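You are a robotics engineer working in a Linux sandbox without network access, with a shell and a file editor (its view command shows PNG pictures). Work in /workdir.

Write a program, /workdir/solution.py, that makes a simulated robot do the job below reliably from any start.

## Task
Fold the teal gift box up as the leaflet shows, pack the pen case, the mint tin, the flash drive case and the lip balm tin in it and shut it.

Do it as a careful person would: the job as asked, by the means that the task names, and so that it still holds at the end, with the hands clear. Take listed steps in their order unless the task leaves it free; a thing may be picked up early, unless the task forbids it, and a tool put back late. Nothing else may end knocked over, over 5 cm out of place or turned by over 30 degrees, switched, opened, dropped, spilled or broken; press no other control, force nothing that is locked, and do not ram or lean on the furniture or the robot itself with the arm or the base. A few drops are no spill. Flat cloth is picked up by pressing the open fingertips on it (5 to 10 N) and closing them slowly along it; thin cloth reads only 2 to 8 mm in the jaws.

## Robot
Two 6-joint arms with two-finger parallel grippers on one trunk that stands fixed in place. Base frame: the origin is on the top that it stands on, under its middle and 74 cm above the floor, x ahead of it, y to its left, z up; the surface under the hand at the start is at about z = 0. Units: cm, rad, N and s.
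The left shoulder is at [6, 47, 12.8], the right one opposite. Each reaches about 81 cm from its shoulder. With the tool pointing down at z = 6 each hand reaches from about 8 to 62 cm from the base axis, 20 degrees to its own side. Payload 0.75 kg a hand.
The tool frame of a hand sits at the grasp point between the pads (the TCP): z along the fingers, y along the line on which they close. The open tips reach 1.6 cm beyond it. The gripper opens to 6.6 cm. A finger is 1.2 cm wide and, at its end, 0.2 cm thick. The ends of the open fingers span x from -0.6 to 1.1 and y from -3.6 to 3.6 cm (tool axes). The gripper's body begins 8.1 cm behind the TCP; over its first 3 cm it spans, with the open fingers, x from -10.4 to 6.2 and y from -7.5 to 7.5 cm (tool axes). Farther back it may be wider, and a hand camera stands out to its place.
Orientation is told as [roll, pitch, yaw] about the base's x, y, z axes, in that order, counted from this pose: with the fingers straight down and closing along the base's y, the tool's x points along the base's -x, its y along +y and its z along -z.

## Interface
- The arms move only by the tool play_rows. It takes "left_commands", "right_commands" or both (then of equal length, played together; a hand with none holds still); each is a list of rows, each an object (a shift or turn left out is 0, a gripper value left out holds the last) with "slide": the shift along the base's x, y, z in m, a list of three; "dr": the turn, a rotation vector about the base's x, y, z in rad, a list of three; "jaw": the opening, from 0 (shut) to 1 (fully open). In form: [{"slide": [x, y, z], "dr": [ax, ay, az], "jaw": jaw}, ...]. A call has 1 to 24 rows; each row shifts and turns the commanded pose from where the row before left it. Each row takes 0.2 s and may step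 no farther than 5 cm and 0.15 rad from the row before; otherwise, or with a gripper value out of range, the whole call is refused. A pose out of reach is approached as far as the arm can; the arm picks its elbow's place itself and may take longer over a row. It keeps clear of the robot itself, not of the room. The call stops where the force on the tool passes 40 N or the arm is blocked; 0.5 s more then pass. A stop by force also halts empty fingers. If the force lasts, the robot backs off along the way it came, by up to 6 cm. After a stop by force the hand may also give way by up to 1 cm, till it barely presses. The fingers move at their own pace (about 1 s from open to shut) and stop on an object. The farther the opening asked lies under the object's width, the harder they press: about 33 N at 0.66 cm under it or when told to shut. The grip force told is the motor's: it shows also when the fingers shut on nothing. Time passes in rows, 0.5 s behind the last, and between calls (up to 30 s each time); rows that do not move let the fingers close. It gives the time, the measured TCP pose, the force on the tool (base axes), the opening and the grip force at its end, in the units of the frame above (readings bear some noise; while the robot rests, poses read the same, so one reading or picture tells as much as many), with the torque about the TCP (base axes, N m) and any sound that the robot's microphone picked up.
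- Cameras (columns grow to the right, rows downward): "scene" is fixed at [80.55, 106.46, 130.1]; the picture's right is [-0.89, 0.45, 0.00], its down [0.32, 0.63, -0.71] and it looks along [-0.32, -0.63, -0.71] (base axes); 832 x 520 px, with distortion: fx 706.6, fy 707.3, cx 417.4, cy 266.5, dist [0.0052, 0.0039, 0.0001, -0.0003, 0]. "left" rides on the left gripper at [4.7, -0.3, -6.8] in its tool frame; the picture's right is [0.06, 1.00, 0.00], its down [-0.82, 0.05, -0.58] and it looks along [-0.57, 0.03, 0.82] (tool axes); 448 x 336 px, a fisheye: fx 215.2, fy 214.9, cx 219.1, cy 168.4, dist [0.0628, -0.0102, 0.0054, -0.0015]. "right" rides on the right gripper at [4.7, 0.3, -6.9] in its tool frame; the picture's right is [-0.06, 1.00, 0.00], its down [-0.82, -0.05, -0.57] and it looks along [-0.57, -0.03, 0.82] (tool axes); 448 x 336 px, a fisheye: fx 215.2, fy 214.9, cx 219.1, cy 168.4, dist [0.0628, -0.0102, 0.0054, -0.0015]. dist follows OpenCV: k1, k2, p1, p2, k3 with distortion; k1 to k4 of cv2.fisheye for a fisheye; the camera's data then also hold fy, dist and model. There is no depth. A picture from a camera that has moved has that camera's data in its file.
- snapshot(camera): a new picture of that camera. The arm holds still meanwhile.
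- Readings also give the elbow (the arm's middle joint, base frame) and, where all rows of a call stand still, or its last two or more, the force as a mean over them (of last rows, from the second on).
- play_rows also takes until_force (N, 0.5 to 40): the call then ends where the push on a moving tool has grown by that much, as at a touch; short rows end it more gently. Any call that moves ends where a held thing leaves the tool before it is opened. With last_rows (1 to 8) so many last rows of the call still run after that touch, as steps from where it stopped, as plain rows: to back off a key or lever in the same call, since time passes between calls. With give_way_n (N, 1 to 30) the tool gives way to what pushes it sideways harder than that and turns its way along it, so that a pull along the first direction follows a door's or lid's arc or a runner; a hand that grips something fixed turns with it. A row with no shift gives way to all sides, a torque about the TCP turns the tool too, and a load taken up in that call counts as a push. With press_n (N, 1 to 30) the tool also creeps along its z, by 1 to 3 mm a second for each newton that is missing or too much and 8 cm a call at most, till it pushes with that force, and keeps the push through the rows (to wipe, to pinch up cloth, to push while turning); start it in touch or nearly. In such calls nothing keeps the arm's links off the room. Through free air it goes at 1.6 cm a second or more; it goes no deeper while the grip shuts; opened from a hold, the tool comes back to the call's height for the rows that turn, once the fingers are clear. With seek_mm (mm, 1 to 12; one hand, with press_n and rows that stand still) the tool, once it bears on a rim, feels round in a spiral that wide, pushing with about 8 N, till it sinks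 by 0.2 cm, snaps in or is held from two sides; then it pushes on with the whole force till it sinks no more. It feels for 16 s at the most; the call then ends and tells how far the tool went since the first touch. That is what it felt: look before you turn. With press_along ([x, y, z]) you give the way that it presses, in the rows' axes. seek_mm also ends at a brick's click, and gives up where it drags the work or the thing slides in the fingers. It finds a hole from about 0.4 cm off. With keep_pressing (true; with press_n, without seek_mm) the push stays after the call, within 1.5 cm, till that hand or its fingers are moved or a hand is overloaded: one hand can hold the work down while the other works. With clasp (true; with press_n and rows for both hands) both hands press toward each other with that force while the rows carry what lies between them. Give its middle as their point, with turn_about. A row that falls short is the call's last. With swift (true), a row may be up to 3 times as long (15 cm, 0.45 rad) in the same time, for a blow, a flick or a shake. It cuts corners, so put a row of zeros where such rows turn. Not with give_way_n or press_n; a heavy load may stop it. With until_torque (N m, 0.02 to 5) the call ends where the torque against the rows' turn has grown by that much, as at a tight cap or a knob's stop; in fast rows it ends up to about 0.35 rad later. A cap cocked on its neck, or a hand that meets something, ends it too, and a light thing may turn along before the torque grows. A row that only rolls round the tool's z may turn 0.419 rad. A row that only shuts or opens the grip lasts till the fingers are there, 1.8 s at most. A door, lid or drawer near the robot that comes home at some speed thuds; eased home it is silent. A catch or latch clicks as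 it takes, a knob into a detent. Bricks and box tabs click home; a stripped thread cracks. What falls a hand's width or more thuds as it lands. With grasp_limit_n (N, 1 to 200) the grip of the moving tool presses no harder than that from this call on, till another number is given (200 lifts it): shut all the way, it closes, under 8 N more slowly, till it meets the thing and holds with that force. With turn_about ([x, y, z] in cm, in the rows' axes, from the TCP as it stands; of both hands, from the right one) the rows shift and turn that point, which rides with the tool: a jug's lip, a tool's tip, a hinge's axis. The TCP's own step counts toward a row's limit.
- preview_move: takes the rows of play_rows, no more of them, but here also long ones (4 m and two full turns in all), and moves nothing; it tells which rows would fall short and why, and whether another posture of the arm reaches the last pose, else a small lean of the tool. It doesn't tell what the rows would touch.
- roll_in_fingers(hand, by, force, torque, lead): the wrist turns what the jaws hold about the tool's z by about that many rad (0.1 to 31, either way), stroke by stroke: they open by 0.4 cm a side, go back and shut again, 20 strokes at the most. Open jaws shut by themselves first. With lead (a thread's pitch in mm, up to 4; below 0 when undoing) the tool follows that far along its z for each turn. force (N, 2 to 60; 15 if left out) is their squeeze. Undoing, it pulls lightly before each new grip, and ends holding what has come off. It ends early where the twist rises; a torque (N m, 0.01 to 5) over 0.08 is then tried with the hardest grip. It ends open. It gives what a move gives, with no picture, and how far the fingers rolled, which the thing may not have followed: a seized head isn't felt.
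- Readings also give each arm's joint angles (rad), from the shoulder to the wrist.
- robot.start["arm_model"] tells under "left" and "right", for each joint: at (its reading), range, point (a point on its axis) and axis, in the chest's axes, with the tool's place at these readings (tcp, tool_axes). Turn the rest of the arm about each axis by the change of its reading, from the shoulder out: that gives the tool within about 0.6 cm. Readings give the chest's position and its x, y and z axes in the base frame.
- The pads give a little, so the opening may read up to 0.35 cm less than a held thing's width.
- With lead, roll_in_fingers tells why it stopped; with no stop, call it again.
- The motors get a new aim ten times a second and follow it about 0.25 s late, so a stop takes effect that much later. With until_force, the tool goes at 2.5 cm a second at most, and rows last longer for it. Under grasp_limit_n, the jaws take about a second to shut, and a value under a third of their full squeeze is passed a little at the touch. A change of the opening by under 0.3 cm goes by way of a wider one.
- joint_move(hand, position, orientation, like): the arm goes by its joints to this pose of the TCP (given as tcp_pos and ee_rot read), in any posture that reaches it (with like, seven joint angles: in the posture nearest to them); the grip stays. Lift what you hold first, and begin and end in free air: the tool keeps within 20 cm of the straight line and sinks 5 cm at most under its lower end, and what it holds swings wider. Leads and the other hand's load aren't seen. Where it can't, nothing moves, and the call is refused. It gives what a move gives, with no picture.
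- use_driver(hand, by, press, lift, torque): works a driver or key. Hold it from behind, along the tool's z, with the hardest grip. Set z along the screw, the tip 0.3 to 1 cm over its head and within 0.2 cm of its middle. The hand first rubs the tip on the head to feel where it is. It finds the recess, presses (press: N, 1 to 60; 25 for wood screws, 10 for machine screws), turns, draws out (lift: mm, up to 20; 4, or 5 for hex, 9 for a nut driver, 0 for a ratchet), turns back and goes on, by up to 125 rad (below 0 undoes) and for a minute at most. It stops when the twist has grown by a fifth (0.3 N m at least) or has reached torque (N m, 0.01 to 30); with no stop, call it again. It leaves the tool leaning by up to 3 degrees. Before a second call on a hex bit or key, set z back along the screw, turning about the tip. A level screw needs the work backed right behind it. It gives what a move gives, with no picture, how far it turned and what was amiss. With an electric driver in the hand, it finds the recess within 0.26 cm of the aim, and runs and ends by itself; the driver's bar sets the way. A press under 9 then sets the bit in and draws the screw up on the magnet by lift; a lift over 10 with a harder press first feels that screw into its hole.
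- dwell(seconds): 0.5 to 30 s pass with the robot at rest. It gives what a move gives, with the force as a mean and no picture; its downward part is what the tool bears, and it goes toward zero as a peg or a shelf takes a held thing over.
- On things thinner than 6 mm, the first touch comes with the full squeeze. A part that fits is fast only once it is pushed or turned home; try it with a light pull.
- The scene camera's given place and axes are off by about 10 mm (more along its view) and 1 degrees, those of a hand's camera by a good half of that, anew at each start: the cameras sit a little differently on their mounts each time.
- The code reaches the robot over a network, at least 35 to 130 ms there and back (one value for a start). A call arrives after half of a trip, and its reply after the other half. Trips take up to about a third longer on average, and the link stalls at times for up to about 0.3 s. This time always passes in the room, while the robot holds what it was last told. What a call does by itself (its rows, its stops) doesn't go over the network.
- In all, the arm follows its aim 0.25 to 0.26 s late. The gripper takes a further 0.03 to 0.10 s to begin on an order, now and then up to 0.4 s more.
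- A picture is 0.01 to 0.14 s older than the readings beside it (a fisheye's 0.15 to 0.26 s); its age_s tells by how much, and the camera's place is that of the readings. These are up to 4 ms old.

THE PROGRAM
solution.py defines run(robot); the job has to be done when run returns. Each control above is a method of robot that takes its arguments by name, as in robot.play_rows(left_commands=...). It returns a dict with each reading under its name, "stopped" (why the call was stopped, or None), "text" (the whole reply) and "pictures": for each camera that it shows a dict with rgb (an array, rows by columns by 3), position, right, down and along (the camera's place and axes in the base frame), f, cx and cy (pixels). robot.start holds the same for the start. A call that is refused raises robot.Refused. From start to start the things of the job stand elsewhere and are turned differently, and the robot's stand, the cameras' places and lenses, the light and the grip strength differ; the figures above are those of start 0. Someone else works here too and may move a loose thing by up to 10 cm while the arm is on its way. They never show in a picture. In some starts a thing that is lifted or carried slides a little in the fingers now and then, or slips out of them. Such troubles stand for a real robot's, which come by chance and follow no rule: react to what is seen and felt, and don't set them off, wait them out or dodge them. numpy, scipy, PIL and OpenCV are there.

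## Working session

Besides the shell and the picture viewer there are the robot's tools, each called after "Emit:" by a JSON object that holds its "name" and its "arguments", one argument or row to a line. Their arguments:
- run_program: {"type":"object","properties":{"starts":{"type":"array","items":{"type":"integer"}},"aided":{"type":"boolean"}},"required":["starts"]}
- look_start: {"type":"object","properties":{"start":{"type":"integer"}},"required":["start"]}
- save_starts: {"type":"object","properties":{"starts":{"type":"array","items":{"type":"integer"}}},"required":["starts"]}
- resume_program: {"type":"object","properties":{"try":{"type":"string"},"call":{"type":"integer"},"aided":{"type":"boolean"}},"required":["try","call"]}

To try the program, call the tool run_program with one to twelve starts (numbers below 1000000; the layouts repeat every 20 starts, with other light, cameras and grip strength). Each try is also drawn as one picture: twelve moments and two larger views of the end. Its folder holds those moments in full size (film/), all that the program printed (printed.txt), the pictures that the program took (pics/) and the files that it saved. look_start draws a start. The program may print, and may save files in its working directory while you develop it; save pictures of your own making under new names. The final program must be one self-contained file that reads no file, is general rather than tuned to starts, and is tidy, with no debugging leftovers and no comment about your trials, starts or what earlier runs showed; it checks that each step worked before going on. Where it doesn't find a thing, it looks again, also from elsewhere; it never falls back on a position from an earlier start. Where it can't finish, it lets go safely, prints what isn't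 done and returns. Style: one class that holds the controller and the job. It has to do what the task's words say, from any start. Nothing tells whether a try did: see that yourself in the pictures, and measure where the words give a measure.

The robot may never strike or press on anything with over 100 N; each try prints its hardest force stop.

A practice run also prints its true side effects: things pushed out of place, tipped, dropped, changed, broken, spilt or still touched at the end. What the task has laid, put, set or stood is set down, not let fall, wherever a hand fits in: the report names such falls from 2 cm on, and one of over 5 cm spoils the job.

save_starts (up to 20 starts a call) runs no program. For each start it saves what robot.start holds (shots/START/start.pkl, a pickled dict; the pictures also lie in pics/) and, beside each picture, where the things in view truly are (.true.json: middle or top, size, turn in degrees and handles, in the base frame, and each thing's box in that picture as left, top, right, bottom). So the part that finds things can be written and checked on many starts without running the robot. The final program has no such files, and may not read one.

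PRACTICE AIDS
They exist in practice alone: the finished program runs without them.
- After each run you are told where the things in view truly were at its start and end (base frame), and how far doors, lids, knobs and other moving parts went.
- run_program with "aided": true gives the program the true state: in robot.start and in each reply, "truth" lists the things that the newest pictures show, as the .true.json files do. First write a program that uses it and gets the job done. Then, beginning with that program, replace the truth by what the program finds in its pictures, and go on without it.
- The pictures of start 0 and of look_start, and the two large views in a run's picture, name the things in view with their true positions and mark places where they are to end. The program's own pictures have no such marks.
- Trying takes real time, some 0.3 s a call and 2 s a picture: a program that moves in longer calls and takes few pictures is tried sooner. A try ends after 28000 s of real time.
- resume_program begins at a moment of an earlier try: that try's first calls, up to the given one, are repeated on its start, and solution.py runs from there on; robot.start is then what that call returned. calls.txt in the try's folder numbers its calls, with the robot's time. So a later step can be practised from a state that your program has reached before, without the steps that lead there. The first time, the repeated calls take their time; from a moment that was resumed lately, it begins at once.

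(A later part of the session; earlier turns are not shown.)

```bash
cd /workdir && cat src/b_ctl.py
```

```text
class BoxPacker:
    """Holds the two-arm controller, what is known of the box, and the job."""

    def __init__(self, robot):
        self.robot, self.reading = robot, robot.start
        self.arms = {hand: self.new_arm(hand, k) for k, hand in enumerate(("left", "right"))}
        # One filter holds the box's place and heading, then the errors of both arms.
        self.state = np.zeros(3 + 2 * len(ARM_SIGMA))
        self.covariance = np.diag(np.r_[2, 2, 3, ARM_SIGMA, ARM_SIGMA] ** 2)
        self.angles = dict.fromkeys(NAMES, 0.0)
        self.doubt = dict.fromkeys(NAMES, 0.2)
        self.near, self.far = "right", "left"  # the hands on the box's -v and +v sides
        self.first_place = self.held = None
        self.clicks = 0
        for hand in self.arms:
            self.read(hand)
            self.arms[hand].command = self.read_pose(hand)
            self.hold_here(hand)

    # ------------------------------------------------------------ arms

    def new_arm(self, hand, number):
        model, chest = self.reading["arm_model"][hand], np.array([0, 0, 12.8])
        axes = np.array(model["axis"], float)[JOINTS]
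        left, _, right = np.linalg.svd(np.array(model["tool_axes"]).T)
        first = 3 + number * len(ARM_SIGMA)
        return SimpleNamespace(
            at=np.array(model["at"])[JOINTS], axes=axes / np.linalg.norm(axes, axis=1)[:, None],
            points=np.array(model["point"])[JOINTS] + chest, tcp=np.array(model["tcp"]) + chest,
            tool=left @ right, limits=np.array(model["range"])[JOINTS], mount=None,
            errors=slice(first, first + len(ARM_SIGMA)), drift=np.zeros(6), trim=np.zeros(3))

    def call(self, control, **arguments):
        try:
            reply = getattr(self.robot, control)(**arguments)
        except self.robot.Refused as refusal:
            raise Trouble(f"{control} was refused: {refusal}") from None
        self.clicks += reply["text"].count("click")
        if control != "snapshot":
            self.reading = reply
            for hand in self.arms:
                self.read(hand)
        return reply

    def read_pose(self, hand):
        turned = Rotation.from_euler("xyz", self.reading[hand + "_ee_rot"]).as_matrix()
        return np.array(self.reading[hand + "_tcp_pos"], float), turned @ DOWN

    def read(self, hand):
        arm = self.arms[hand]
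        rough = np.array(self.reading[hand + "_joint angles"])[JOINTS]
        arm.q = inverse(lambda q: forward(arm, q), *self.read_pose(hand), rough)[0]
        arm.opening, arm.force = self.reading[hand + "_opening"], np.array(self.reading[hand + "_contact_force"])

    def hold_here(self, hand):
        """Plan on from where the arm has come to rest."""
        arm = self.arms[hand]
        arm.goal, arm.aim, arm.push, arm.trim = arm.q.copy(), arm.q.copy(), np.zeros(3), np.zeros(3)

    def box_frame(self, state=None):
        x, y, yaw = (self.state if state is None else state)[:3]
        return about(Z, yaw), np.array([x, y, 0])

    def tool_pose(self, hand, q=None, state=None):
        """The tool's true place, axes and Jacobian in the box's frame."""
        arm, (B, origin) = self.arms[hand], self.box_frame(state)
        p, R, J = actual(arm, arm.q if q is None else q, (self.state if state is None else state)[arm.errors])
        return (p - origin) @ B, B.T @ R, np.vstack([B.T @ J[:3], B.T @ J[3:]])

    def tip(self, hand, finger=0, q=None):
        """Where a fingertip (-1 or 1), or the point between them, is."""
        p, R, _ = self.tool_pose(hand, q)
        return p + R @ (TIP + finger * self.arms[hand].opening / 2 * Y)

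    def posture(self, hand, p, R):
        """Joint angles for a tool pose, with the wrist unflipped; None if out of reach."""
        arm, (B, origin) = self.arms[hand], self.box_frame()
        wrist = B @ (p - 20 * R[:, 2]) + origin - arm.points[1]
        waist, x_axis, way = np.arctan2(wrist[1], wrist[0]), B @ R[:, 0], arm.axes[0, 2]
        seed = np.array([way * waist, 0.3, 1.6, 0, 1.2, way * (waist - np.arctan2(-x_axis[1], -x_axis[0]))])
        q, miss = inverse(lambda q: self.tool_pose(hand, q), p, R, seed)
        q = (q + np.pi) % (2 * np.pi) - np.pi
        inside = (q > arm.limits[:, 0] + 0.08).all() and (q < arm.limits[:, 1] - 0.08).all()
        return q if miss < 0.05 and inside and q[2] > 0.3 and q[4] > 0.15 else None

    def clearance(self, hand, p, R):
        """How far a gripper's body stays off the table, the card, the pole and the other gripper."""
        body, (B, origin) = p + BODY @ R.T, self.box_frame()
        other, axes, _ = self.tool_pose("left" if hand == "right" else "right")
        around = (body @ B.T + origin)[:, :2]
        return min(body[:, 2].min(), cdist(body, edge_places(panel_frames(self.angles))[::3]).min() - 0.7,
                   cdist(body, other + BODY @ axes.T).min() - 2,
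                   np.linalg.norm(around, axis=1).min() - 4,
                   np.linalg.norm(around - self.arms[hand].points[1, :2], axis=1).min() - 9)

    def ease(self, hand, poses):
        """How well an arm gets through tool poses (1 is at ease, under 0 strained), and its joint path."""
        arm, q, worst, path = self.arms[hand], self.posture(hand, *poses[0]), 1.0, []
        for p, R in poses if q is not None else []:
            q, miss = inverse(lambda a: self.tool_pose(hand, a), p, R, q)
            inside = min((q - arm.limits[:, 0]).min(), (arm.limits[:, 1] - q).min())
            worst = min(worst, (inside - 0.08) / 0.3, (q[2] - 0.4) / 0.6, (q[4] - 0.2) / 0.4,
                        (self.clearance(hand, p, R) - 0.7) / 1.5, 2 - 20 * miss)
            path.append(q)
        return (worst if path else -9), path

    def passes(self, hand, path):
        """Whether the robot's own preview lets an arm through a joint path."""
        arm = self.arms[hand]
        path = [*np.linspace(arm.goal, path[0], 5)[1:-1], *path]
        poses = [arm.command] + [forward(arm, q)[:2] for q in path]
        rows = [{"slide": list((p - p0) / 100), "dr": list(turn_of(R @ R0.T))}
                for (p0, R0), (p, R) in zip(poses, poses[1:])]
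        text = self.robot.preview_move(**{hand + "_commands": rows})["text"]
        self.note('preview', text[:200]) if 'every row is in reach' not in text else 0
        return "short by" not in text

    def choose(self, hand, options, poses_of):
        """The option, out of (cost, option) pairs, whose tool poses suit the arm best."""
        rated = []
        for cost, option in options:
            ease, path = self.ease(hand, poses_of(option))
            rated.append((ease - cost, option, path))
        rated.sort(key=lambda r: -r[0])
        for ease, option, path in rated[:8]:
            if ease > -0.8 and self.passes(hand, path):
                self.note('choose', round(ease, 2), option)
                return option
        raise Trouble(f"the {hand} hand cannot reach its work")

    def play(self, plans, trim=True, **options):
        """Play rows of (joint goal, push on the world, jaw), making up for sag and friction."""
        rows, source = {hand: [] for hand in plans}, []
        for k in range(max(map(len, plans.values()))):
            steps = {}
            for hand, plan in plans.items():
                arm, (q, push, jaw) = self.arms[hand], plan[min(k, len(plan) - 1)]
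                _, _, J, weight = forward(arm, q)
                arm.trim = arm.trim * np.exp(-np.linalg.norm(J[:3] @ (q - arm.goal)) / 8)
                aim = q + J[:3].T @ (self.box_frame()[0] @ push) / 100 / STIFFNESS
                moving = abs(aim - arm.aim) > np.radians(0.06)
                arm.drift = np.where(moving, np.sign(aim - arm.aim), arm.drift)
                arm.goal, arm.push, arm.aim = q, push, np.where(moving, aim, arm.aim)
                p, R = forward(arm, aim - SAG * weight + (FRICTION + LOAD_FRICTION * abs(weight)) * arm.drift)[:2]
                steps[hand] = (p + arm.trim - arm.command[0], turn_of(R @ arm.command[1].T), jaw)
                arm.command = (p + arm.trim, R)
            parts = 1 + int(max(max(np.linalg.norm(s[0]) / 4.9, np.linalg.norm(s[1]) / 0.148) for s in steps.values()))
            source += [k] * parts
            for hand, (shift, turned, jaw) in steps.items():
                row = {"slide": list(shift / 100 / parts), "dr": list(turned / parts)}
                rows[hand] += [row if jaw is None else dict(row, jaw=min(1.0, jaw / JAW))] * parts
        pins = {hand: [(arm.goal, arm.push, None)] for hand, arm in self.arms.items() if arm.push.any()}
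        for first in range(0, len(source), 24):
            part = {hand + "_commands": r[first:first + 24] for hand, r in rows.items()}
            reply = self.call("play_rows", **part, **options)
            if self.heed(reply):
                row = re.search(r"row (\d+)", reply["text"])
                k = source[min(first + int(row[1]) - 1, len(source) - 1) if row else first]
                self.note('go on', k, {h: a.force for h, a in self.arms.items()})
                return self.play({**pins, **{h: p[min(k, len(p) - 1):] for h, p in plans.items()}}, trim, **options)
        for hand in plans:
            arm = self.arms[hand]
            if trim and not arm.push.any():
                self.correct(arm)

    def correct(self, arm):
        """Learn from a free arm's miss: a small one is friction, the rest a shifted command."""
        (p, R), (goal, axes) = forward(arm, arm.q)[:2], forward(arm, arm.goal)[:2]
        miss, turned = goal - p, turn_of(R @ axes.T)
        trim = np.clip(arm.trim + 0.8 * miss, -0.25, 0.25)
        turned *= max(0.0, 1 - 0.004 / (np.linalg.norm(turned) + 1e-9))
        arm.command = (arm.command[0] - (arm.trim + 0.8 * miss - trim), turn(turned) @ arm.command[1])
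        arm.trim, arm.aim = trim, arm.q.copy()

    def heed(self, reply):
        """Work the commands out anew after a call that ended early; tells if only a hold was lost."""
        short = [hand for hand in self.arms if hand + " hand out of reach" in reply["text"]]
        for hand in self.arms if reply["stopped"] else short:
            arm = self.arms[hand]
            sag = 0 if reply["stopped"] else SAG * forward(arm, arm.q)[3]
            arm.command = forward(arm, arm.q - sag)[:2]
            self.hold_here(hand)
        if "left the tool" in (reply["stopped"] or ""):
            return True
        if reply["stopped"] or short:
            raise Trouble(f"a move ended early ({reply['stopped'] or 'out of reach'})")
        return False

    def line(self, hand, poses, step=2.5, jaw=None):
        """Rows that go straight through tool poses (place, axes, push)."""
        arm, plan = self.arms[hand], []
        q, (p0, R0, _), push0 = arm.goal, self.tool_pose(hand, arm.goal), arm.push
        for p, R, push in poses:
            turned, push = turn_of(R @ R0.T), np.zeros(3) if push is None else np.array(push, float)
            count = 1 + int(max(np.linalg.norm(p - p0) / step, np.linalg.norm(turned) / 0.11))
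            for t in np.arange(1, count + 1) / count:
                q, miss = inverse(lambda a: self.tool_pose(hand, a), p0 + t * (p - p0), turn(t * turned) @ R0, q)
                if miss > 0.5:
                    raise Trouble(f"the {hand} hand cannot reach its place")
                plan.append((q, push0 + t * (push - push0), jaw))
            p0, R0, push0 = p, R, push
        return plan

    def trace(self, hand, tips, R=None, finger=0, push=None, step=2.5, jaw=None, trim=True):
        """Lead a fingertip (-1 or 1), or the point between them, through places."""
        tips, arm = np.atleast_2d(tips), self.arms[hand]
        R = self.tool_pose(hand, arm.goal)[1] if R is None else R
        offset = R @ (TIP + finger * (arm.opening if jaw is None else min(jaw, JAW)) / 2 * Y)
        pushes = push if np.ndim(push) == 2 else [push] * len(tips)
        self.play({hand: self.line(hand, [(t - offset, R, f) for t, f in zip(tips, pushes)], step, jaw)}, trim)

    def grip(self, hand, opening, force=200):
        """Move the jaws to an opening, with a limit to their squeeze."""
        self.heed(self.call("play_rows", **{hand + "_commands": [{"jaw": min(1.0, opening / JAW)}]}, grasp_limit_n=force))

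    def feel(self, hand, at, R, finger, heights):
        """Lower a fingertip through heights till it bears on something; gives the height reached."""
        arm = self.arms[hand]
        for z in heights:
            before = self.tip(hand, finger)[2]
            self.trace(hand, (*at, z), R, finger, trim=False)
            now = self.tip(hand, finger)[2]
            if arm.force[2] > 11 or before - now < 0.05 and now - z > (0.1 if arm.force[2] > 4 else 0.7):
                return now
        raise Trouble(f"the {hand} hand felt no surface")

    def touch(self, hand, at, R, finger, height):
        """Set a fingertip down gently on a surface of known height; what is felt corrects the arm."""
        arm = self.arms[hand]
        self.trace(hand, [(*at, height + 0.9), (*at, height + 0.3)], R, finger, step=0.6, trim=False)
        felt, state = self.feel(hand, at, R, finger, height + np.arange(0.15, -1, -0.13)), self.state
        if felt > height + 0.55:
            raise Trouble(f"the {hand} hand met something on its way down")
        slope = np.zeros(len(state))
        for k in range(len(state))[arm.errors]:
            self.state = state + 1e-5 * np.eye(len(state))[k]
            slope[k] = (self.tip(hand, finger)[2] - felt) / 1e-5
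        self.covariance[arm.errors.start + 8, arm.errors.start + 8] += 0.08 ** 2
        gain = self.covariance @ slope / (slope @ self.covariance @ slope + 0.03 ** 2)
        self.state = state + gain * (height - felt)
        self.covariance -= np.outer(gain, slope @ self.covariance)
        self.note('touch', hand, round(felt - height, 2), arm.force)
        self.hold_here(hand)

    def rise(self, hand, height):
        """Rows that take the fingertips up to a height: straight, unless that is out of reach."""
        p, R, _ = self.tool_pose(hand, self.arms[hand].goal)
        up = max(0.0, height - (p + R @ TIP)[2])
        way = Z + (0.6 * self.homeward(hand) if self.posture(hand, p + up * Z, R) is None else 0)
        return self.line(hand, [(p + up * way, R, None)], 3.5)

    def homeward(self, hand):
        """The level way from a hand to its shoulder."""
        B, origin = self.box_frame()
        way = ((self.arms[hand].points[1] - origin) @ B - self.tip(hand)) * [1, 1, 0]
        return way / np.linalg.norm(way)

    def flight(self, hand, tip, R, jaw=None, height=11):
        """Rows that rise, cross by the joints and come down with the fingertips' middle at a place."""
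        p = np.array(tip, float) - R @ TIP
        over = self.posture(hand, p + max(0.0, height - tip[2]) * Z, R)
        if over is None:
            raise Trouble(f"the {hand} hand cannot reach its place")
        plan = self.rise(hand, height)
        start = plan[-1][0]
        ends = np.array([self.tip(hand, q=start), self.tip(hand, q=over)])
        count = 1 + int(max(np.linalg.norm(ends[1] - ends[0]) / 3.5, abs(over - start).max() / 0.12))
        for t in np.arange(1, count + 1) / count:
            q = start + t * (over - start)
            at, axes, _ = self.tool_pose(hand, q)
            level = at + (np.interp(t, (0, 1), ends[:, 2]) - (at + axes @ TIP)[2]) * Z
            plan.append((inverse(lambda a: self.tool_pose(hand, a), level, axes, q)[0], np.zeros(3), jaw))
        drop = max(0.0, height - tip[2])
        for left in drop * np.linspace(1, 0, 1 + int(np.ceil(drop / 1.3)))[1:] ** 1.5:
            over = inverse(lambda q: self.tool_pose(hand, q), p + left * Z, R, over)[0]
            plan.append((over, np.zeros(3), jaw))
        return plan

    def fly(self, hand, tip, R, jaw=None, height=11):
        self.play({hand: self.flight(hand, tip, R, jaw, height)})

    def wait(self, seconds):
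        self.call("dwell", seconds=seconds)

    def park(self, hand):
        """Swing a hand out to its own side by the joints; this also makes its command known."""
        arm = self.arms[hand]
        self.play({hand: self.rise(hand, 16)})
        place = np.array([30, np.sign(arm.points[1, 1]) * 44, 24])
        reply = self.call("joint_move", hand=hand, position=place.tolist(), orientation=[0, 0, 0],
                          like=[0, -0.2, 0, 1.6, 0, 1.7, 0])
        arm.command = (place, DOWN)
        self.hold_here(hand)
        self.heed(reply)

    # ------------------------------------------------------------ looking

    def picture(self, hand):
        """A hand camera's picture, with the camera's true place in the box's frame."""
        self.wait(0.5)
        arm, camera = self.arms[hand], self.call("snapshot", camera=hand)["pictures"][hand]
        if arm.mount is None or arm.mount[1] < 0.8 and arm.opening > 6:
            p, R = self.read_pose(hand)
            mount = mount_from_fingers(carried(camera, R.T, -p @ R), arm.opening)
            if arm.mount is None or mount[1] > arm.mount[1]:
                arm.mount = mount
        return self.view(hand, camera["rgb"])

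    def view(self, hand, rgb):
        p, R, _ = self.tool_pose(hand)
        return carried(dict(self.arms[hand].mount[0], rgb=rgb), R, p)

    def loosen(self, shift, yaw):
        """Allow for the box having moved."""
        self.covariance[:3, :3] += np.diag([shift, shift, yaw]) ** 2

    def expect(self, name, angle, doubt):
        self.angles[name], self.doubt[name] = angle, doubt

    def match(self, hand, camera, angles, doubt):
        """Fit the box to a hand's picture; gives the filter's next values and the match's tally."""
        pivot, (_, R, _) = self.tip(hand), self.tool_pose(hand)
        H = np.zeros((6, len(self.state)))
        for k in [0, 1, 2, *range(len(self.state))[self.arms[hand].errors]]:
            p, turned, _ = self.tool_pose(hand, state=self.state + 1e-5 * np.eye(len(self.state))[k])
            H[:, k] = np.r_[p + turned @ TIP - pivot, turn_of(turned @ R.T)] / 1e-5
        covariance = self.covariance.copy()
        shifts = self.arms[hand].errors.start + np.arange(6, 9)
        covariance[shifts, shifts] += 0.07 ** 2
        spread = H @ covariance @ H.T + np.diag([0.04] * 3 + [0.005] * 3) ** 2
        prior = np.diag(np.r_[np.zeros(6), [doubt[n] for n in NAMES]] ** 2)
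        prior[:6, :6] = spread
        x, after, in_view, matched = fit_box(camera, pivot, angles, prior)
        gain = covariance @ H.T @ np.linalg.inv(spread)
        return SimpleNamespace(
            state=self.state + gain @ x[:6], covariance=covariance - gain @ (spread - after[:6, :6]) @ gain.T,
            angles={n: angles[n] + c for n, c in zip(NAMES, x[6:])},
            doubt={n: min(doubt[n], max(1.5, 2 * s)) for n, s in zip(NAMES, np.sqrt(np.diag(after))[6:])},
            astray={n for n, v, m in zip(NAMES, in_view @ CARRIES, matched @ CARRIES) if v >= 6 and m < 0.55 * v},
            score=3 * matched.sum() - in_view.sum(), tally=(matched.sum(), in_view.sum()),
            good=matched.sum() >= 30 and matched.sum() > 0.6 * in_view.sum())

    def best_match(self, hand, camera, check):
        """The match, with other angles tried for panels to check or not seen where expected."""
        found = self.match(hand, camera, self.angles, self.doubt)
        for name in NAMES:
            if name in check or self.doubt[name] > 2 and name in found.astray:
                tries = [self.match(hand, camera, {**found.angles, name: a}, {**self.doubt, name: 8})
                         for a in range(-39 if "ear" in name else 5, 100, 22)]
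                other = max(tries, key=lambda t: t.score)
                if name not in other.astray and other.score > found.score + (3 if name in check else 10):
                    found = other
        return found

    def look(self, hand, *check, slip=0.25):
        """Update the box's place, its hinges and the arm's errors from a hand's picture."""
        camera, before = self.picture(hand), self.state
        self.loosen(slip, 3 * slip)
        found = self.best_match(hand, camera, check)
        if not found.good:
            x, y, yaw = search_box(camera, self.angles, np.zeros(3), (12, 40))[1]
            B, self.state = self.box_frame()[0], before.copy()
            self.state[:3] += B @ [x, y, 0] + yaw * Z
            self.loosen(1.0, 3.0)
            found = self.best_match(hand, carried(camera, about(Z, -yaw), about(Z, -yaw) @ [-x, -y, 0]), check)
        if not found.good:
            self.state = before
            raise Trouble(f"the {hand} hand's camera does not show the box as expected")
        self.state, self.covariance = found.state, found.covariance
        for name in set(NAMES) - found.astray:
            self.expect(name, found.angles[name], found.doubt[name])
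        return self.view(hand, camera["rgb"])
```

```bash
cd /workdir && cat src/c_job.py
```

```text
    # ------------------------------------------------------------ card

    def spot(self, name, at, angles=None, behind=0.0):
        """Where a point of the flat blank is with some hinges at other angles, or so far off its outer face."""
        R, shift = panel_frames({**self.angles, **(angles or {})})[name]
        return R @ [*at, CARD / 2 - behind] + shift

    def slope(self, name):
        """How steeply a panel stands."""
        return sum(self.angles[n] for n in NAMES if carried_by(name, n))

    def pin(self, hand, at, R, force=20):
        """Hold the box down with the open fingertips."""
        self.fly(hand, (*at, 1.5), R, JAW)
        self.touch(hand, at, R, 0, CARD + 0.5 * abs(R[2, 0]))
        self.play({hand: [(self.arms[hand].goal, -k * force * Z, None) for k in (0.5, 1)]})

    def stance(self, hand, name, places):
        """The place on a flat panel's hinge, and the way to hold the hand there, for folding it up."""
        axis = PANELS[name][2]
        out = np.array([-axis[1], axis[0], 0.0])
        toward = np.degrees(np.arctan2(out[1], out[0]))

        def poses(option):
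            hinge = self.spot(PANELS[name][0], option[0])
            axes = [leaning(toward, tilt, *option[1:]) for tilt in (8, 8, -10, -30, -48)]
            tips = hinge + np.array([3 * out + 8 * Z] + 4 * [1.5 * Z])
            return [(tip - R @ TIP, R) for tip, R in zip(tips, axes)]

        place, spin, aside = self.choose(hand, [
            (abs(aside) / 30 + 0.1 * k, (place, spin, aside))
            for k, place in enumerate(places) for spin in (0, 180) for aside in (0, -12, 12, -24, 24)], poses)
        return SimpleNamespace(
            out=out, outer=1 if spin else -1, corner=abs(np.sin(np.radians(aside))) / 2,
            axes=lambda tilt: leaning(toward, tilt, spin, aside),
            hinge=lambda: self.spot(PANELS[name][0], place) * [1, 1, 0])

    def lever(self, hand, name, st, span, inset, rim, last=-48):
        """Lift a panel: one fingertip presses at its hinge, the other's pad tilts its far end up.

        The pad bears at a span from the hinge; on its way down it passes a rim (out, up).
        """
        arm, slope, gap = self.arms[hand], self.slope(name), min(JAW, span + inset + 0.7)
        first = np.degrees(CARD / gap) + 0.4
        at = st.hinge() + (CARD + st.corner) * Z - inset * st.out
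        wide = max(0.0, rim[0] + 0.5 + inset - gap) * st.out
        self.trace(hand, [at + wide + (rim[1] + k) * Z for k in (1.5, -1) if rim[1] + k > 1],
                   st.axes(first), -st.outer, jaw=gap)
        self.touch(hand, at[:2], st.axes(first), -st.outer, at[2])
        self.play({hand: [(arm.goal, -9 * Z, None)]})
        self.rec(hand, 'P')
        self.grip(hand, 0, 7.5)
        self.rec(hand, 'G')
        pivot = TIP - st.outer * min(arm.opening, span) / 2 * Y

        def pose(tilt, shift, push=None):
            return at + shift - st.axes(tilt) @ pivot, st.axes(tilt), push

        if arm.opening > span - 1.2:
            tilts = np.r_[first, first, np.linspace(first, last, 13)]
            self.play({hand: self.line(hand, [pose(t, 0, -18 * Z) for t in tilts], jaw=0)}, grasp_limit_n=14)
            self.rec(hand, 'R')
        if arm.opening > span - 1.8:
            self.wait(8)
            self.expect(name, 0.55 * (slope - last), 8)
        tilt = -np.degrees(np.arcsin(st.outer * self.tool_pose(hand)[1][2, 1]))
        away = [pose(tilt, 0.5 * Z + 0.3 * st.out), pose(tilt, 1.5 * Z + 0.5 * st.out), pose(tilt / 2, 4 * Z)]
        self.play({hand: self.line(hand, away, jaw=arm.opening + 1)}, grasp_limit_n=200)

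    def crease(self, hand, name, st, width, last, hold, first=8):
        """Grip a raised panel and bend it well over, so that it springs back to about upright."""
        arm, R, slope = self.arms[hand], st.axes(first), self.slope(name)
        edge = width * np.cos(np.radians(slope)) + 0.5
        gap = edge + 0.3
        low = st.hinge() + (edge - gap / 2) * st.out + (0.2 + st.corner + gap / 2 * np.sin(np.radians(first))) * Z
        self.trace(hand, [low + k * Z for k in (width, 2, 0.8, 0)], R, jaw=gap, step=1, trim=False)
        axis = np.cross(Z, st.out)
        down = R[:, 2] - (R[:, 2] @ axis) * axis
        for k in range(6):
            # The panel lifts the hand as the jaws straighten it; the hand follows it over the hinge.
            height = self.tip(hand)[2] + (k == 0)
            over = st.hinge() + (CARD / 2 + st.corner) * Z + down * (height - st.corner - CARD / 2) / down[2]
            self.hold_here(hand)
            self.play({hand: self.line(hand, [(over - R @ TIP, R, -6 * Z)], 0.6, 0)}, grasp_limit_n=200)
            if k and arm.force[2] < 13:
                break
        hinge, (p, axes, _) = self.tip(hand) - down * (self.tip(hand)[2] - CARD / 2) / down[2], self.tool_pose(hand)

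        def pose(tilt, push=None):
            return hinge - st.axes(tilt) @ axes.T @ (hinge - p), st.axes(tilt), push

        self.play({hand: self.line(hand, [pose(t, -8 * Z) for t in np.linspace(first, last, 10)])})
        self.rec(hand, 'crease')
        held, rest = self.holds_card(hand), 0.57 * (90 - last)
        if held:
            self.wait(hold)
        self.play({hand: self.line(hand, [pose(t) for t in np.linspace(last, 90 - rest, 4)])}, False)
        self.let_go(hand)
        self.expect(name, rest if held else slope, 4 if held else 15)
        return held

    def holds_card(self, hand):
        return 0.1 < self.arms[hand].opening < 0.6

    def sweep(self, hand, poses, step=2.5):
        """Go through tool poses with card in or against the fingers."""
        self.play({hand: self.line(hand, [(p, R, None) for p, R in poses], step)}, trim=False)

    def let_go(self, hand):
        """Open a little and draw the fingers out along the tool."""
        self.grip(hand, self.arms[hand].opening + 2)
        self.trace(hand, self.tip(hand) - 4.5 * self.tool_pose(hand)[1][:, 2])

    def fold_up(self, hand, name, places, width, inset=0.45, last=-41, hold=15):
        """Fold a flat panel up with one hand; gives the stance that it took."""
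        st = self.stance(hand, name, places)
        for attempt in range(12):
            height = 2.5 + width * np.sin(np.radians(self.slope(name)))
            self.fly(hand, st.hinge() + width / 2 * st.out + height * Z, st.axes(4), 6, 5 if attempt else 9)
            self.look(hand, *[name] * (attempt > 0), slip=2)
            if self.slope(name) > 0.5 * (90 - last):
                return st
            if self.slope(name) < 18:
                rim = width * heading(self.slope(name))[:2]
                self.lever(hand, name, st, rim[0], inset, rim)
            elif self.crease(hand, name, st, width, last, hold):
                return st
        raise Trouble(f"the {name} does not come up")

    def spanning(self, hand, st, stages, push=None):
        """Rows that put the two fingertips at (outer, inner) places, stage by stage."""
        arm, plan = self.arms[hand], []
        start = arm.goal, arm.push
        for outer, inner in stages:
            gap = outer - inner
            jaw, R = np.linalg.norm(gap), st.axes(-np.degrees(np.arctan2(gap[2], gap @ st.out)))
            plan += self.line(hand, [((outer + inner) / 2 - R @ TIP, R, push)], 0.6, jaw)
            arm.goal, arm.push = plan[-1][:2]
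        arm.goal, arm.push = start
        return plan

    def flatten(self, hand, name, st, width, last=166):
        """Press a raised panel down onto its parent, so that it springs back to just past upright."""
        arm, radius = self.arms[hand], width - 0.9
        inner = st.hinge() - (width + 0.6) * st.out + (CARD + st.corner) * Z

        def outer(angle):
            c, s, _ = heading(angle)
            return st.hinge() + (radius * c + CARD / 2 * s) * st.out + (radius * s + CARD / 2 * (1 - c) + st.corner) * Z

        R = st.axes(-20)
        self.trace(hand, inner + 4.5 * Z, R, -st.outer, jaw=JAW)
        self.touch(hand, inner[:2], R, -st.outer, inner[2])
        inner[2] = self.tip(hand, -st.outer)[2]
        self.expect(name, 0.58 * last, 8)
        self.play({hand: [(arm.goal, -14 * Z, None)]})
        for angle in (80, 102, 122, 138, 152, last):
            self.play({hand: self.spanning(hand, st, [(outer(angle), inner)], -16 * Z)})
        self.rec(hand, 'flat')
        self.wait(8)
        self.play({hand: self.spanning(hand, st, [(outer(a), inner) for a in (138, 102, 70)], -8 * Z)})
        self.trace(hand, self.tip(hand) + 5 * Z)

    def astride(self, name, at, way, angles=None, above=0.0):
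        """The tool's pose with the fingers either side of a panel, or drawn back from it."""
        toward = 180 if name == "flap" else 90 * np.sign(at[1])
        R = panel_frames({**self.angles, **(angles or {})})[name][0] @ leaning(toward, 90, *way)
        return self.spot(name, at, angles) - R @ (TIP + above * Z), R

    def clasp(self, hand, name, at, way, slip):
        """Grip a standing panel from above."""
        p, R = self.astride(name, at, way, above=5.5)
        self.fly(hand, p + R @ TIP, R, 4.4, 9)
        self.look(hand, slip=slip)
        self.take_hold(hand, name, at, way)

    def take_hold(self, hand, name, at, way):
        self.play({hand: self.line(hand, [(*self.astride(name, at, way, above=a), None) for a in (3.5, 1, 0)], 1.2)})
        self.grip(hand, 0)
        self.rec(hand, 'clasp', name)
        if not self.holds_card(hand):
            raise Trouble(f"the {hand} hand missed the {name}")

    def hold_side(self, hand, name, end):
        """Grip a side wall toward one end (-1 or 1), leaning on that way to leave room for the other hand."""
        at = (3 * end, 11.6 if "+" in name else -11.6)
        way = self.choose(hand, [(0.3 + end * self.astride(name, at, way)[1][0, 2], way) for _, way in ways(15)],
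                          lambda way: [self.astride(name, at, way, above=a) for a in (7, 0)])
        self.clasp(hand, name, at, way, slip=1.5)

    def press_over(self, hand, name, last=160):
        """Push a raised side wall nearly flat, so that it springs back to upright."""
        sign = 1 if "+" in name else -1

        def poses(way, angles, behind=CARD / 2):
            R = leaning(90 * sign, *way)
            finger = TIP + (1 if way[1] else -1) * 2.5 * Y
            return [(self.spot(name, (0, 13.1 * sign), {name: a}, behind) - R @ finger, R) for a in angles]

        way = self.choose(
            hand, [(abs(aside) / 40 + abs(tilt - 30) / 40, (tilt, spin, aside))
                   for tilt in (20, 30) for spin in (0, 180) for aside in (0, -15, 15)],
            lambda way: poses(way, (60, 110, last)))
        p, R = poses(way, [self.angles[name] - 8], 1.0)[0]
        self.fly(hand, p + R @ TIP + 3 * Z, R, 5, 9)
        self.look(hand)
        arc = poses(way, [self.angles[name] - 8], 1.0) + poses(way, np.linspace(self.angles[name], last - 24, 8))
        self.sweep(hand, arc, 1.0)
        for pose in poses(way, last - np.array([16, 10, 5, 0])):
            if np.linalg.norm(self.arms[hand].force) < 28:
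                self.play({hand: self.line(hand, [(*pose, -5 * Z)])}, False)
            self.wait(2.5)
            self.rec(hand, 'over')
        self.sweep(hand, poses(way, np.linspace(last, 80, 7)), 1.0)
        self.trace(hand, self.tip(hand) + 4 * Z)
        self.rec(hand, 'rest')
        self.expect(name, 90, 2)
        for ear in ("front ear" + name[-1], "back ear" + name[-1]):
            self.expect(ear, self.angles[ear] - 18, 10)

    def fold_ear(self, hand, name, top=158):
        """Grip an ear and turn it well over about its hinge."""
        hinge = PANELS[name][1][0]
        at, rest = (hinge + 3.7 * np.sign(hinge), 12.6 if "+" in name else -12.6), 0.57 * top
        way = self.choose(
            hand, ways(24), lambda way: [self.astride(name, at, way, above=6)]
            + [self.astride(name, at, way, {name: a}) for a in np.linspace(self.angles[name], top, 10)])
        self.clasp(hand, name, at, way, slip=0.5)
        self.sweep(hand, [self.astride(name, at, way, {name: a}) for a in np.linspace(self.angles[name], top, 14)])
        self.rec(hand, 'ear')
        held = self.holds_card(hand)
        self.wait(5)
        self.sweep(hand, [self.astride(name, at, way, {name: a}) for a in np.linspace(top, rest, 6)])
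        self.let_go(hand)
        self.rec(hand, 'rest')
        self.expect(name, rest, 5)
        if not held:
            raise Trouble(f"the {name} slipped from the fingers")
```

```bash
cd /workdir && cat src/d_job.py
```

```text
    # ------------------------------------------------------------ folding

    def locate(self, *unsure):
        """Find the box in the scene's picture, then measure it and the arms with the hands' cameras."""
        for hand in self.arms:
            self.park(hand)
        camera = self.call("snapshot", camera="scene")["pictures"]["scene"]
        guess, spans = (np.array([22, 0, 0]), (30, 180)) if self.first_place is None else (self.state[:3], (14, 32))
        self.state[:3] = search_box(camera, self.angles, guess, spans)[1]
        self.loosen(2, 3)
        self.near, self.far = ("right", "left") if self.box_frame()[0][1, 1] > 0 else ("left", "right")
        near, far = self.near, self.far
        self.doubt.update(dict.fromkeys(unsure, 10))
        views = [((0, -15, 14), leaning(-90, 15), (0, 15, 14), leaning(90, 25, 180), 14)]
        if self.first_place is None:
            views.append(((3, -11, 7), leaning(-90, 15, 70), (2, 14, 7), leaning(90, 25, 240), 8))
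        for near_tip, near_axes, far_tip, far_axes, height in views:
            self.play({near: self.flight(near, near_tip, near_axes, JAW, height),
                       far: self.flight(far, far_tip, far_axes, JAW, height)})
            self.look(near, *unsure)
            self.look(far, *unsure)
        if self.first_place is None:
            self.first_place = self.state[:2].copy()

    def sides(self):
        self.park(self.far)
        for name, v in (("side-", -9.65), ("side+", 9.65)):
            if self.angles[name] < 65:
                self.fold_up(self.near, name, [(u, v) for u in (0, 3, -3)], 4.7)

    def ears(self, sign):
        """Set one side wall upright and turn its ears in, while the other hand holds the other wall."""
        hand, holder, other = (self.far, self.near, "-") if sign == "+" else (self.near, self.far, "+")
        ears = ["back ear" + sign, "front ear" + sign]
        if sign == "+":
            ahead = max(24.5, self.first_place[0] + 1.5)
            self.slide(ahead, 20.3 - 0.36 * ahead)
        view = ((0, 11, 11), leaning(90, 25, -90)) if sign == "+" else ((0, -11, 11), leaning(-90, 15, -90))
        for top in (158, 162, 166):
            for ear, end in zip(ears, (1, -1)):
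                if self.angles[ear] < 86:
                    self.hold_side(holder, "side" + other, end)
                    if self.angles["side" + sign] < 84:
                        self.press_over(hand, "side" + sign)
                    self.fold_ear(hand, ear, top)
                    self.let_go(holder)
                    self.fly(hand, *view, JAW)
                    self.look(hand, ear, slip=1)
            if min(self.angles[ear] for ear in ears) >= 86:
                return
        raise Trouble("the ears do not stay turned in")

    def front(self):
        """Crease the inner wall, then lift the front wall off the table."""
        near = self.near
        self.slide(self.first_place[0] + 4.5, 16)
        if self.angles["inner"] < 65:
            self.fold_up(near, "inner", [(12.5, 0), (12.5, -1.5)], 4.45, 0.2)
        st = self.stance(near, "front", [(7.15, 0)])

        def rim():
            return self.spot("inner", (16.95, 0))[[0, 2]] - [7.15, 0]

        for attempt in range(8):
            self.fly(near, st.hinge() + 3.3 * X + (rim()[1] + 2) * Z, st.axes(4), JAW, 9)
            self.look(near, *["front"] * (attempt > 0), slip=2)
            if self.angles["front"] > 20:
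                return
            self.lever(near, "front", st, self.spot("top", (12.5, 0))[0] - 7, 0.2, rim())
        raise Trouble("the front wall does not come up")

    def slide(self, ahead, aside):
        """Draw the box over the table, to so far ahead of the robot and so far toward the near hand."""
        near, R = self.near, leaning(-90, 8, -90)
        place = np.array([ahead, aside * np.sign(self.arms[near].points[1, 1]), 0])
        self.park(self.far)
        self.fly(near, (0, 0, 9), R, JAW)
        for _ in range(4):
            self.look(near, slip=2)
            B, origin = self.box_frame()
            if np.linalg.norm(place - origin) < 1.5:
                return
            self.pin(near, (0, 0), R, force=10)
            self.trace(near, self.tip(near) + (place - origin) @ B, R, push=-10 * Z, step=1.0)
            self.state[:2] = place[:2]
            self.trace(near, self.tip(near) + 8 * Z, R)
        raise Trouble("the box does not follow the hand")

    def roll(self):
        """Stand the front wall up, roll the inner wall over the ears and press its tabs into their slots."""
        near, far, clicks = self.near, self.far, self.clicks
        self.slide(max(30, self.first_place[0] + 4.5), 16)
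        if self.angles["top"] < 70 or self.angles["front"] < 80:
            self.fly(near, (15, -10, 11), leaning(0, 15))
            self.fly(far, (-3, 3, 10), leaning(125, 31, -90), JAW)
            self.look(far)
            self.pin(far, (-3, 0.5), leaning(125, 31, -90))
            self.tuck_inner()
            self.trace(far, self.tip(far) + 8 * Z)
            self.press_tabs()
            self.hold_here(near)
            self.grip(near, JAW)
            self.trace(near, self.tip(near) + 7 * Z)
            if self.clicks == clicks:
                for name, angle in (("front", 55), ("top", 40), ("inner", 80)):
                    self.expect(name, angle, 15)
                raise Trouble("the tabs did not click home")
        for name, angle in (("front", 89.5), ("top", 79), ("inner", 100), ("front ear+", 90), ("front ear-", 90)):
            self.expect(name, angle, 0.3)
        for name in ("side+", "side-"):
            self.expect(name, 90, 1)

    def tuck_inner(self):
        """One finger lifts the front wall; the other then folds the inner wall down behind it."""
        near, v = self.near, -2.0

        def pose(tip, tilt, way):
            R = leaning(0, tilt, *way)
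            return tip - R @ (TIP + JAW / 2 * Y), R

        def front(angle):
            return self.spot("front", (10.9, v), {"front": angle}, 0.2)

        way = self.choose(near, ways(30, [180]), lambda way: [pose(np.array([13, v, z]), 42, way) for z in (8, 1.4)]
                          + [pose(front(90) - z * Z, tilt, way) for tilt, z in ((42, 0), (20, 0), (0, 2))])
        st = SimpleNamespace(out=X, axes=lambda tilt: leaning(0, tilt, *way))
        p, R = pose(np.array([14, v, 7]), 42, way)
        self.fly(near, p + R @ TIP, R, JAW)
        self.look(near)
        knee = self.spot("top", (12.5, v))
        tips = [knee + (1.2, 0, 1), knee + (1.0, 0, -1), *map(front, np.linspace(self.angles["front"] + 5, 92, 7))]
        self.sweep(near, [pose(tip, 42, way) for tip in tips], 0.8)
        self.rec(near, 'up')
        for top, inner, tilt in ((0, 62, 42), (3, 85, 30), (6, 105, 16), (9, 122, 6), (14, 136, 0), (40, 126, 0), (75, 102, 0)):
            tip = self.spot("inner", (16.1, v), {"front": 90, "top": top, "inner": inner}, CARD / 2)
            outer = np.array([7.25, v, tip[2] - (7.25 - tip[0]) * np.tan(np.radians(tilt))])
            self.play({near: self.spanning(near, st, [(outer, tip)], (-3, 0, -8 * (inner > 70)))}, trim=False)
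        self.grip(near, 0)
        self.hold_here(near)
        self.play({near: [(self.arms[near].goal, -6 * Z, None)]})
        self.rec(near, 'pinched')
        if not 0.5 < self.arms[near].opening < 1.6:
            raise Trouble("the inner wall did not fold down behind the front wall")
        for name, angle in (("front", 90), ("top", 58), ("inner", 122)):
            self.expect(name, angle, 6)

    def press_tabs(self):
        """Press on the rolled wall's top while the near hand guides it loosely, until the tabs click."""
        far, at, clicks = self.far, np.array([6.6, 6.0, 0]), self.clicks
        lean = self.choose(far, [(tilt / 100 + cost, (90, tilt, *way)) for tilt in (20, 30, 40) for cost, way in ways(12)],
                           lambda lean: [tip_at(at + z * Z, leaning(*lean)) for z in (9, 5)])
        R = leaning(*lean)
        self.fly(far, at + 7.5 * Z, R, 5, 8)
        self.look(far, slip=1)
        self.grip(self.near, 0.9, 8)
        self.trace(far, [at + z * Z for z in (6.2, 5.8, 5.5)], R, trim=False, step=0.5, jaw=0)
        for force in (10, 20, 28, 33, 38, 42):
            if self.clicks == clicks and np.linalg.norm(self.arms[far].force) < 32:
                self.trace(far, at + 5.3 * Z, R, push=-force * Z, trim=False)
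                self.wait(3)
                self.rec(far, 'press', force)
        self.trace(far, at + (0, 2, 9), R)

    def wing(self, sign):
        name, v = "wing" + sign, 9.25 if sign == "+" else -9.25
        self.park(self.far)
        st = self.fold_up(self.near, name, [(u, v) for u in (-19.7, -18)], 3.65, hold=0.5)
        self.look(self.near, slip=2)
        for last in (166, 170, 174):
            if self.angles[name] < 90:
                self.flatten(self.near, name, st, 3.65, last)
                self.fly(self.near, st.hinge() - 4 * st.out + 9 * Z, st.axes(0), JAW, 8)
                self.look(self.near, name, slip=1)
        if self.angles[name] < 88:
            raise Trouble("a wing of the lid does not stay up")

    def flap(self):
        """The flap is bent only half over: its spring is what holds the lid shut."""
        self.park(self.far)
        self.fold_up(self.near, "flap", [(-25.2, v) for v in (0, -2)], 3.8, last=-20, hold=6)

    def hold_rim(self):
        """Hold the box down by the top of its far side wall, out of the lid's way."""
        far, at = self.far, np.array([3.9, 8.7, 4.4])
        R = leaning(*self.choose(far, [(abs(tilt - 48) / 15, (90, tilt, -90)) for tilt in (36, 42, 48)],
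                                 lambda lean: [tip_at(at + z * Z, leaning(*lean)) for z in (5, 0)]))
        self.fly(far, at + (0, -3, 6), R, JAW)
        self.look(far, slip=2)
        self.trace(far, [at + z * Z for z in (2, 1.2, 0.7, 0.2)], R, step=0.8, trim=False, jaw=4)
        self.hold_here(far)
        self.play({far: [(self.arms[far].goal, force * np.array([0, -0.2, -1]), None) for force in (8, 16)]})
        self.rec(far, 'rim', self.tip(far))
        if self.tip(far)[2] < 4:
            raise Trouble("the hand missed the box's rim")

    def raise_back(self):
        """Lift the lid by its flap until the back wall stands; it then rests half open."""
        near, far, at = self.near, self.far, (-26.6, 3)
        if self.angles["back"] > 30:
            return

        def arc(way, first, last, count):
            return [self.astride("flap", at, way, {"back": a, "lid": min(8, a / 3)}) for a in np.linspace(first, last, count)]

        self.fly(near, (-22, -6, 12), leaning(-90, 10))
        self.hold_rim()
        way = self.choose(near, ways(30), lambda way: [self.astride("flap", at, way, above=6)] + arc(way, 0, 86, 5))
        R = self.astride("flap", at, way)[1]
        self.fly(near, (-19, 0, 10), R, JAW)
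        self.look(near, slip=0.5)
        self.trace(near, self.spot("flap", at) + 5 * Z, R, jaw=3.5)
        self.take_hold(near, "flap", at, way)
        self.sweep(near, arc(way, self.angles["back"], 86, 16))
        self.rec(near, 'up')
        self.wait(5)
        self.sweep(near, arc(way, 86, 42, 7))
        self.let_go(near)
        self.expect("back", 42, 6)
        self.expect("lid", 0, 2)
        self.trace(far, self.tip(far) + (0, -3, 6))
        self.look(far, "back")
        if self.angles["back"] < 30:
            raise Trouble("the back wall did not come up")
        self.trace(near, self.tip(near) + (0, -14, 0))

    def stop_behind(self):
        """Set the far hand's shut fingers behind the back wall, to keep the box from sliding back."""
        far, at = self.far, np.array([-7.85, 2.5, 3.0])
        R = leaning(*self.choose(
            far, [((150 - toward) / 100 + (38 - tilt) / 40, (toward, tilt, -90)) for toward in (120, 135, 150) for tilt in (30, 38)],
            lambda lean: [tip_at(at + shift, leaning(*lean)) for shift in (np.array([-3, 0, 4]), 0)]))
        self.trace(far, [self.tip(far) + (0, 0.3, 1.5), self.tip(far) + (0, 5, 5)], step=1)
        self.fly(far, (-11, 15, 10), R, JAW, 10)
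        self.trace(far, at + (-4, 2, 6), R)
        self.look(far, slip=1)
        self.trace(far, [at + (-3, 0, 3), at - X], R, jaw=0, step=1)
        self.trace(far, at, R, step=0.4)

    def shut(self):
        """One finger pushes the lid over from behind; the other tucks the flap in behind the front wall."""
        near, far, v = self.near, self.far, 1.5
        if self.is_shut():
            return
        self.hold_rim()

        def behind(back, lid):
            if back + lid < 90:
                return self.spot("lid", (-25.2, v), {"back": back, "lid": lid}) - (0.2, 0, 2.8)
            return self.spot("lid", (-22.4, v), {"back": back, "lid": lid}, 0.2)

        def pose(tip, tilt, way):
            R = leaning(0, tilt, *way)
            return tip - R @ (TIP - JAW / 2 * Y), R

        def pinch(lid, outer, push):
            self.play({near: self.spanning(near, st, [(outer, behind(90, lid))], push)}, trim=False)
            self.rec(near, lid)

        bent = min(self.angles["lid"], 52)
        tips = [behind(back, self.angles["lid"]) for back in np.linspace(self.angles["back"], 90, 7)]
        tips = [tips[0] - 1.5 * X, *tips, *(behind(90, lid) for lid in np.linspace(bent, 52, 6))]
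        way = self.choose(near, ways(12, [180]), lambda way: [pose(tip, 0, way) for tip in tips[::3]]
                          + [pose(behind(90, 70), 25, way), pose(behind(90, 90), 0, way)])
        st = SimpleNamespace(out=X, axes=lambda tilt: leaning(0, tilt, *way))
        p, R = pose(tips[0], 0, way)
        self.fly(near, p + R @ TIP, R, JAW, 21)
        self.expect("back", 90, 0.5)
        self.expect("lid", 50, 6)
        self.sweep(near, [pose(tip, 0, way) for tip in tips], 1.2)
        self.rec(near, 'half')
        self.stop_behind()
        for lid, flap in ((58, 55), (60, 75), (62, 92), (65, 104)):
            pinch(lid, self.spot("flap", (-28.3, v), {"lid": lid, "flap": flap}, CARD / 2), ((55 - flap) / 12, 0, -3))
        for lid, u, z in ((69, 5.6, 6.5), (73, 5.5, 5.9), (76, 5.6, 5.9)):
            pinch(lid, np.array([u, v, z]), (-4, 0, -4))
        for lid, u in ((79, 6.2), (83, 6.6), (87, 7.0), (90, 7.0)):
            if self.arms[near].force[2] < 20:
                pinch(lid, np.array([u, v, 5.8]), -5 * Z)
        self.play({near: [(self.arms[near].goal, -8 * Z, None)]})
        self.trace(far, [self.tip(far) + (-2, 0, 2), self.tip(far) + (-3, 6, 7)])
        self.wait(5)
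        self.trace(near, self.tip(near) + 8 * Z, step=0.6)
        self.wait(10)
        for name, angle, doubt in (("back", 90, 6), ("lid", 92, 8), ("flap", 88, 3)):
            self.expect(name, angle, doubt)
        self.park(near)
        self.fly(far, (0, 15, 14), leaning(90, 25, 180), JAW)
        self.look(far, "lid", slip=1.5)
        if not self.is_shut():
            raise Trouble("the lid did not stay shut")

    def is_shut(self):
        return self.angles["back"] > 85 and self.angles["lid"] > 86
```

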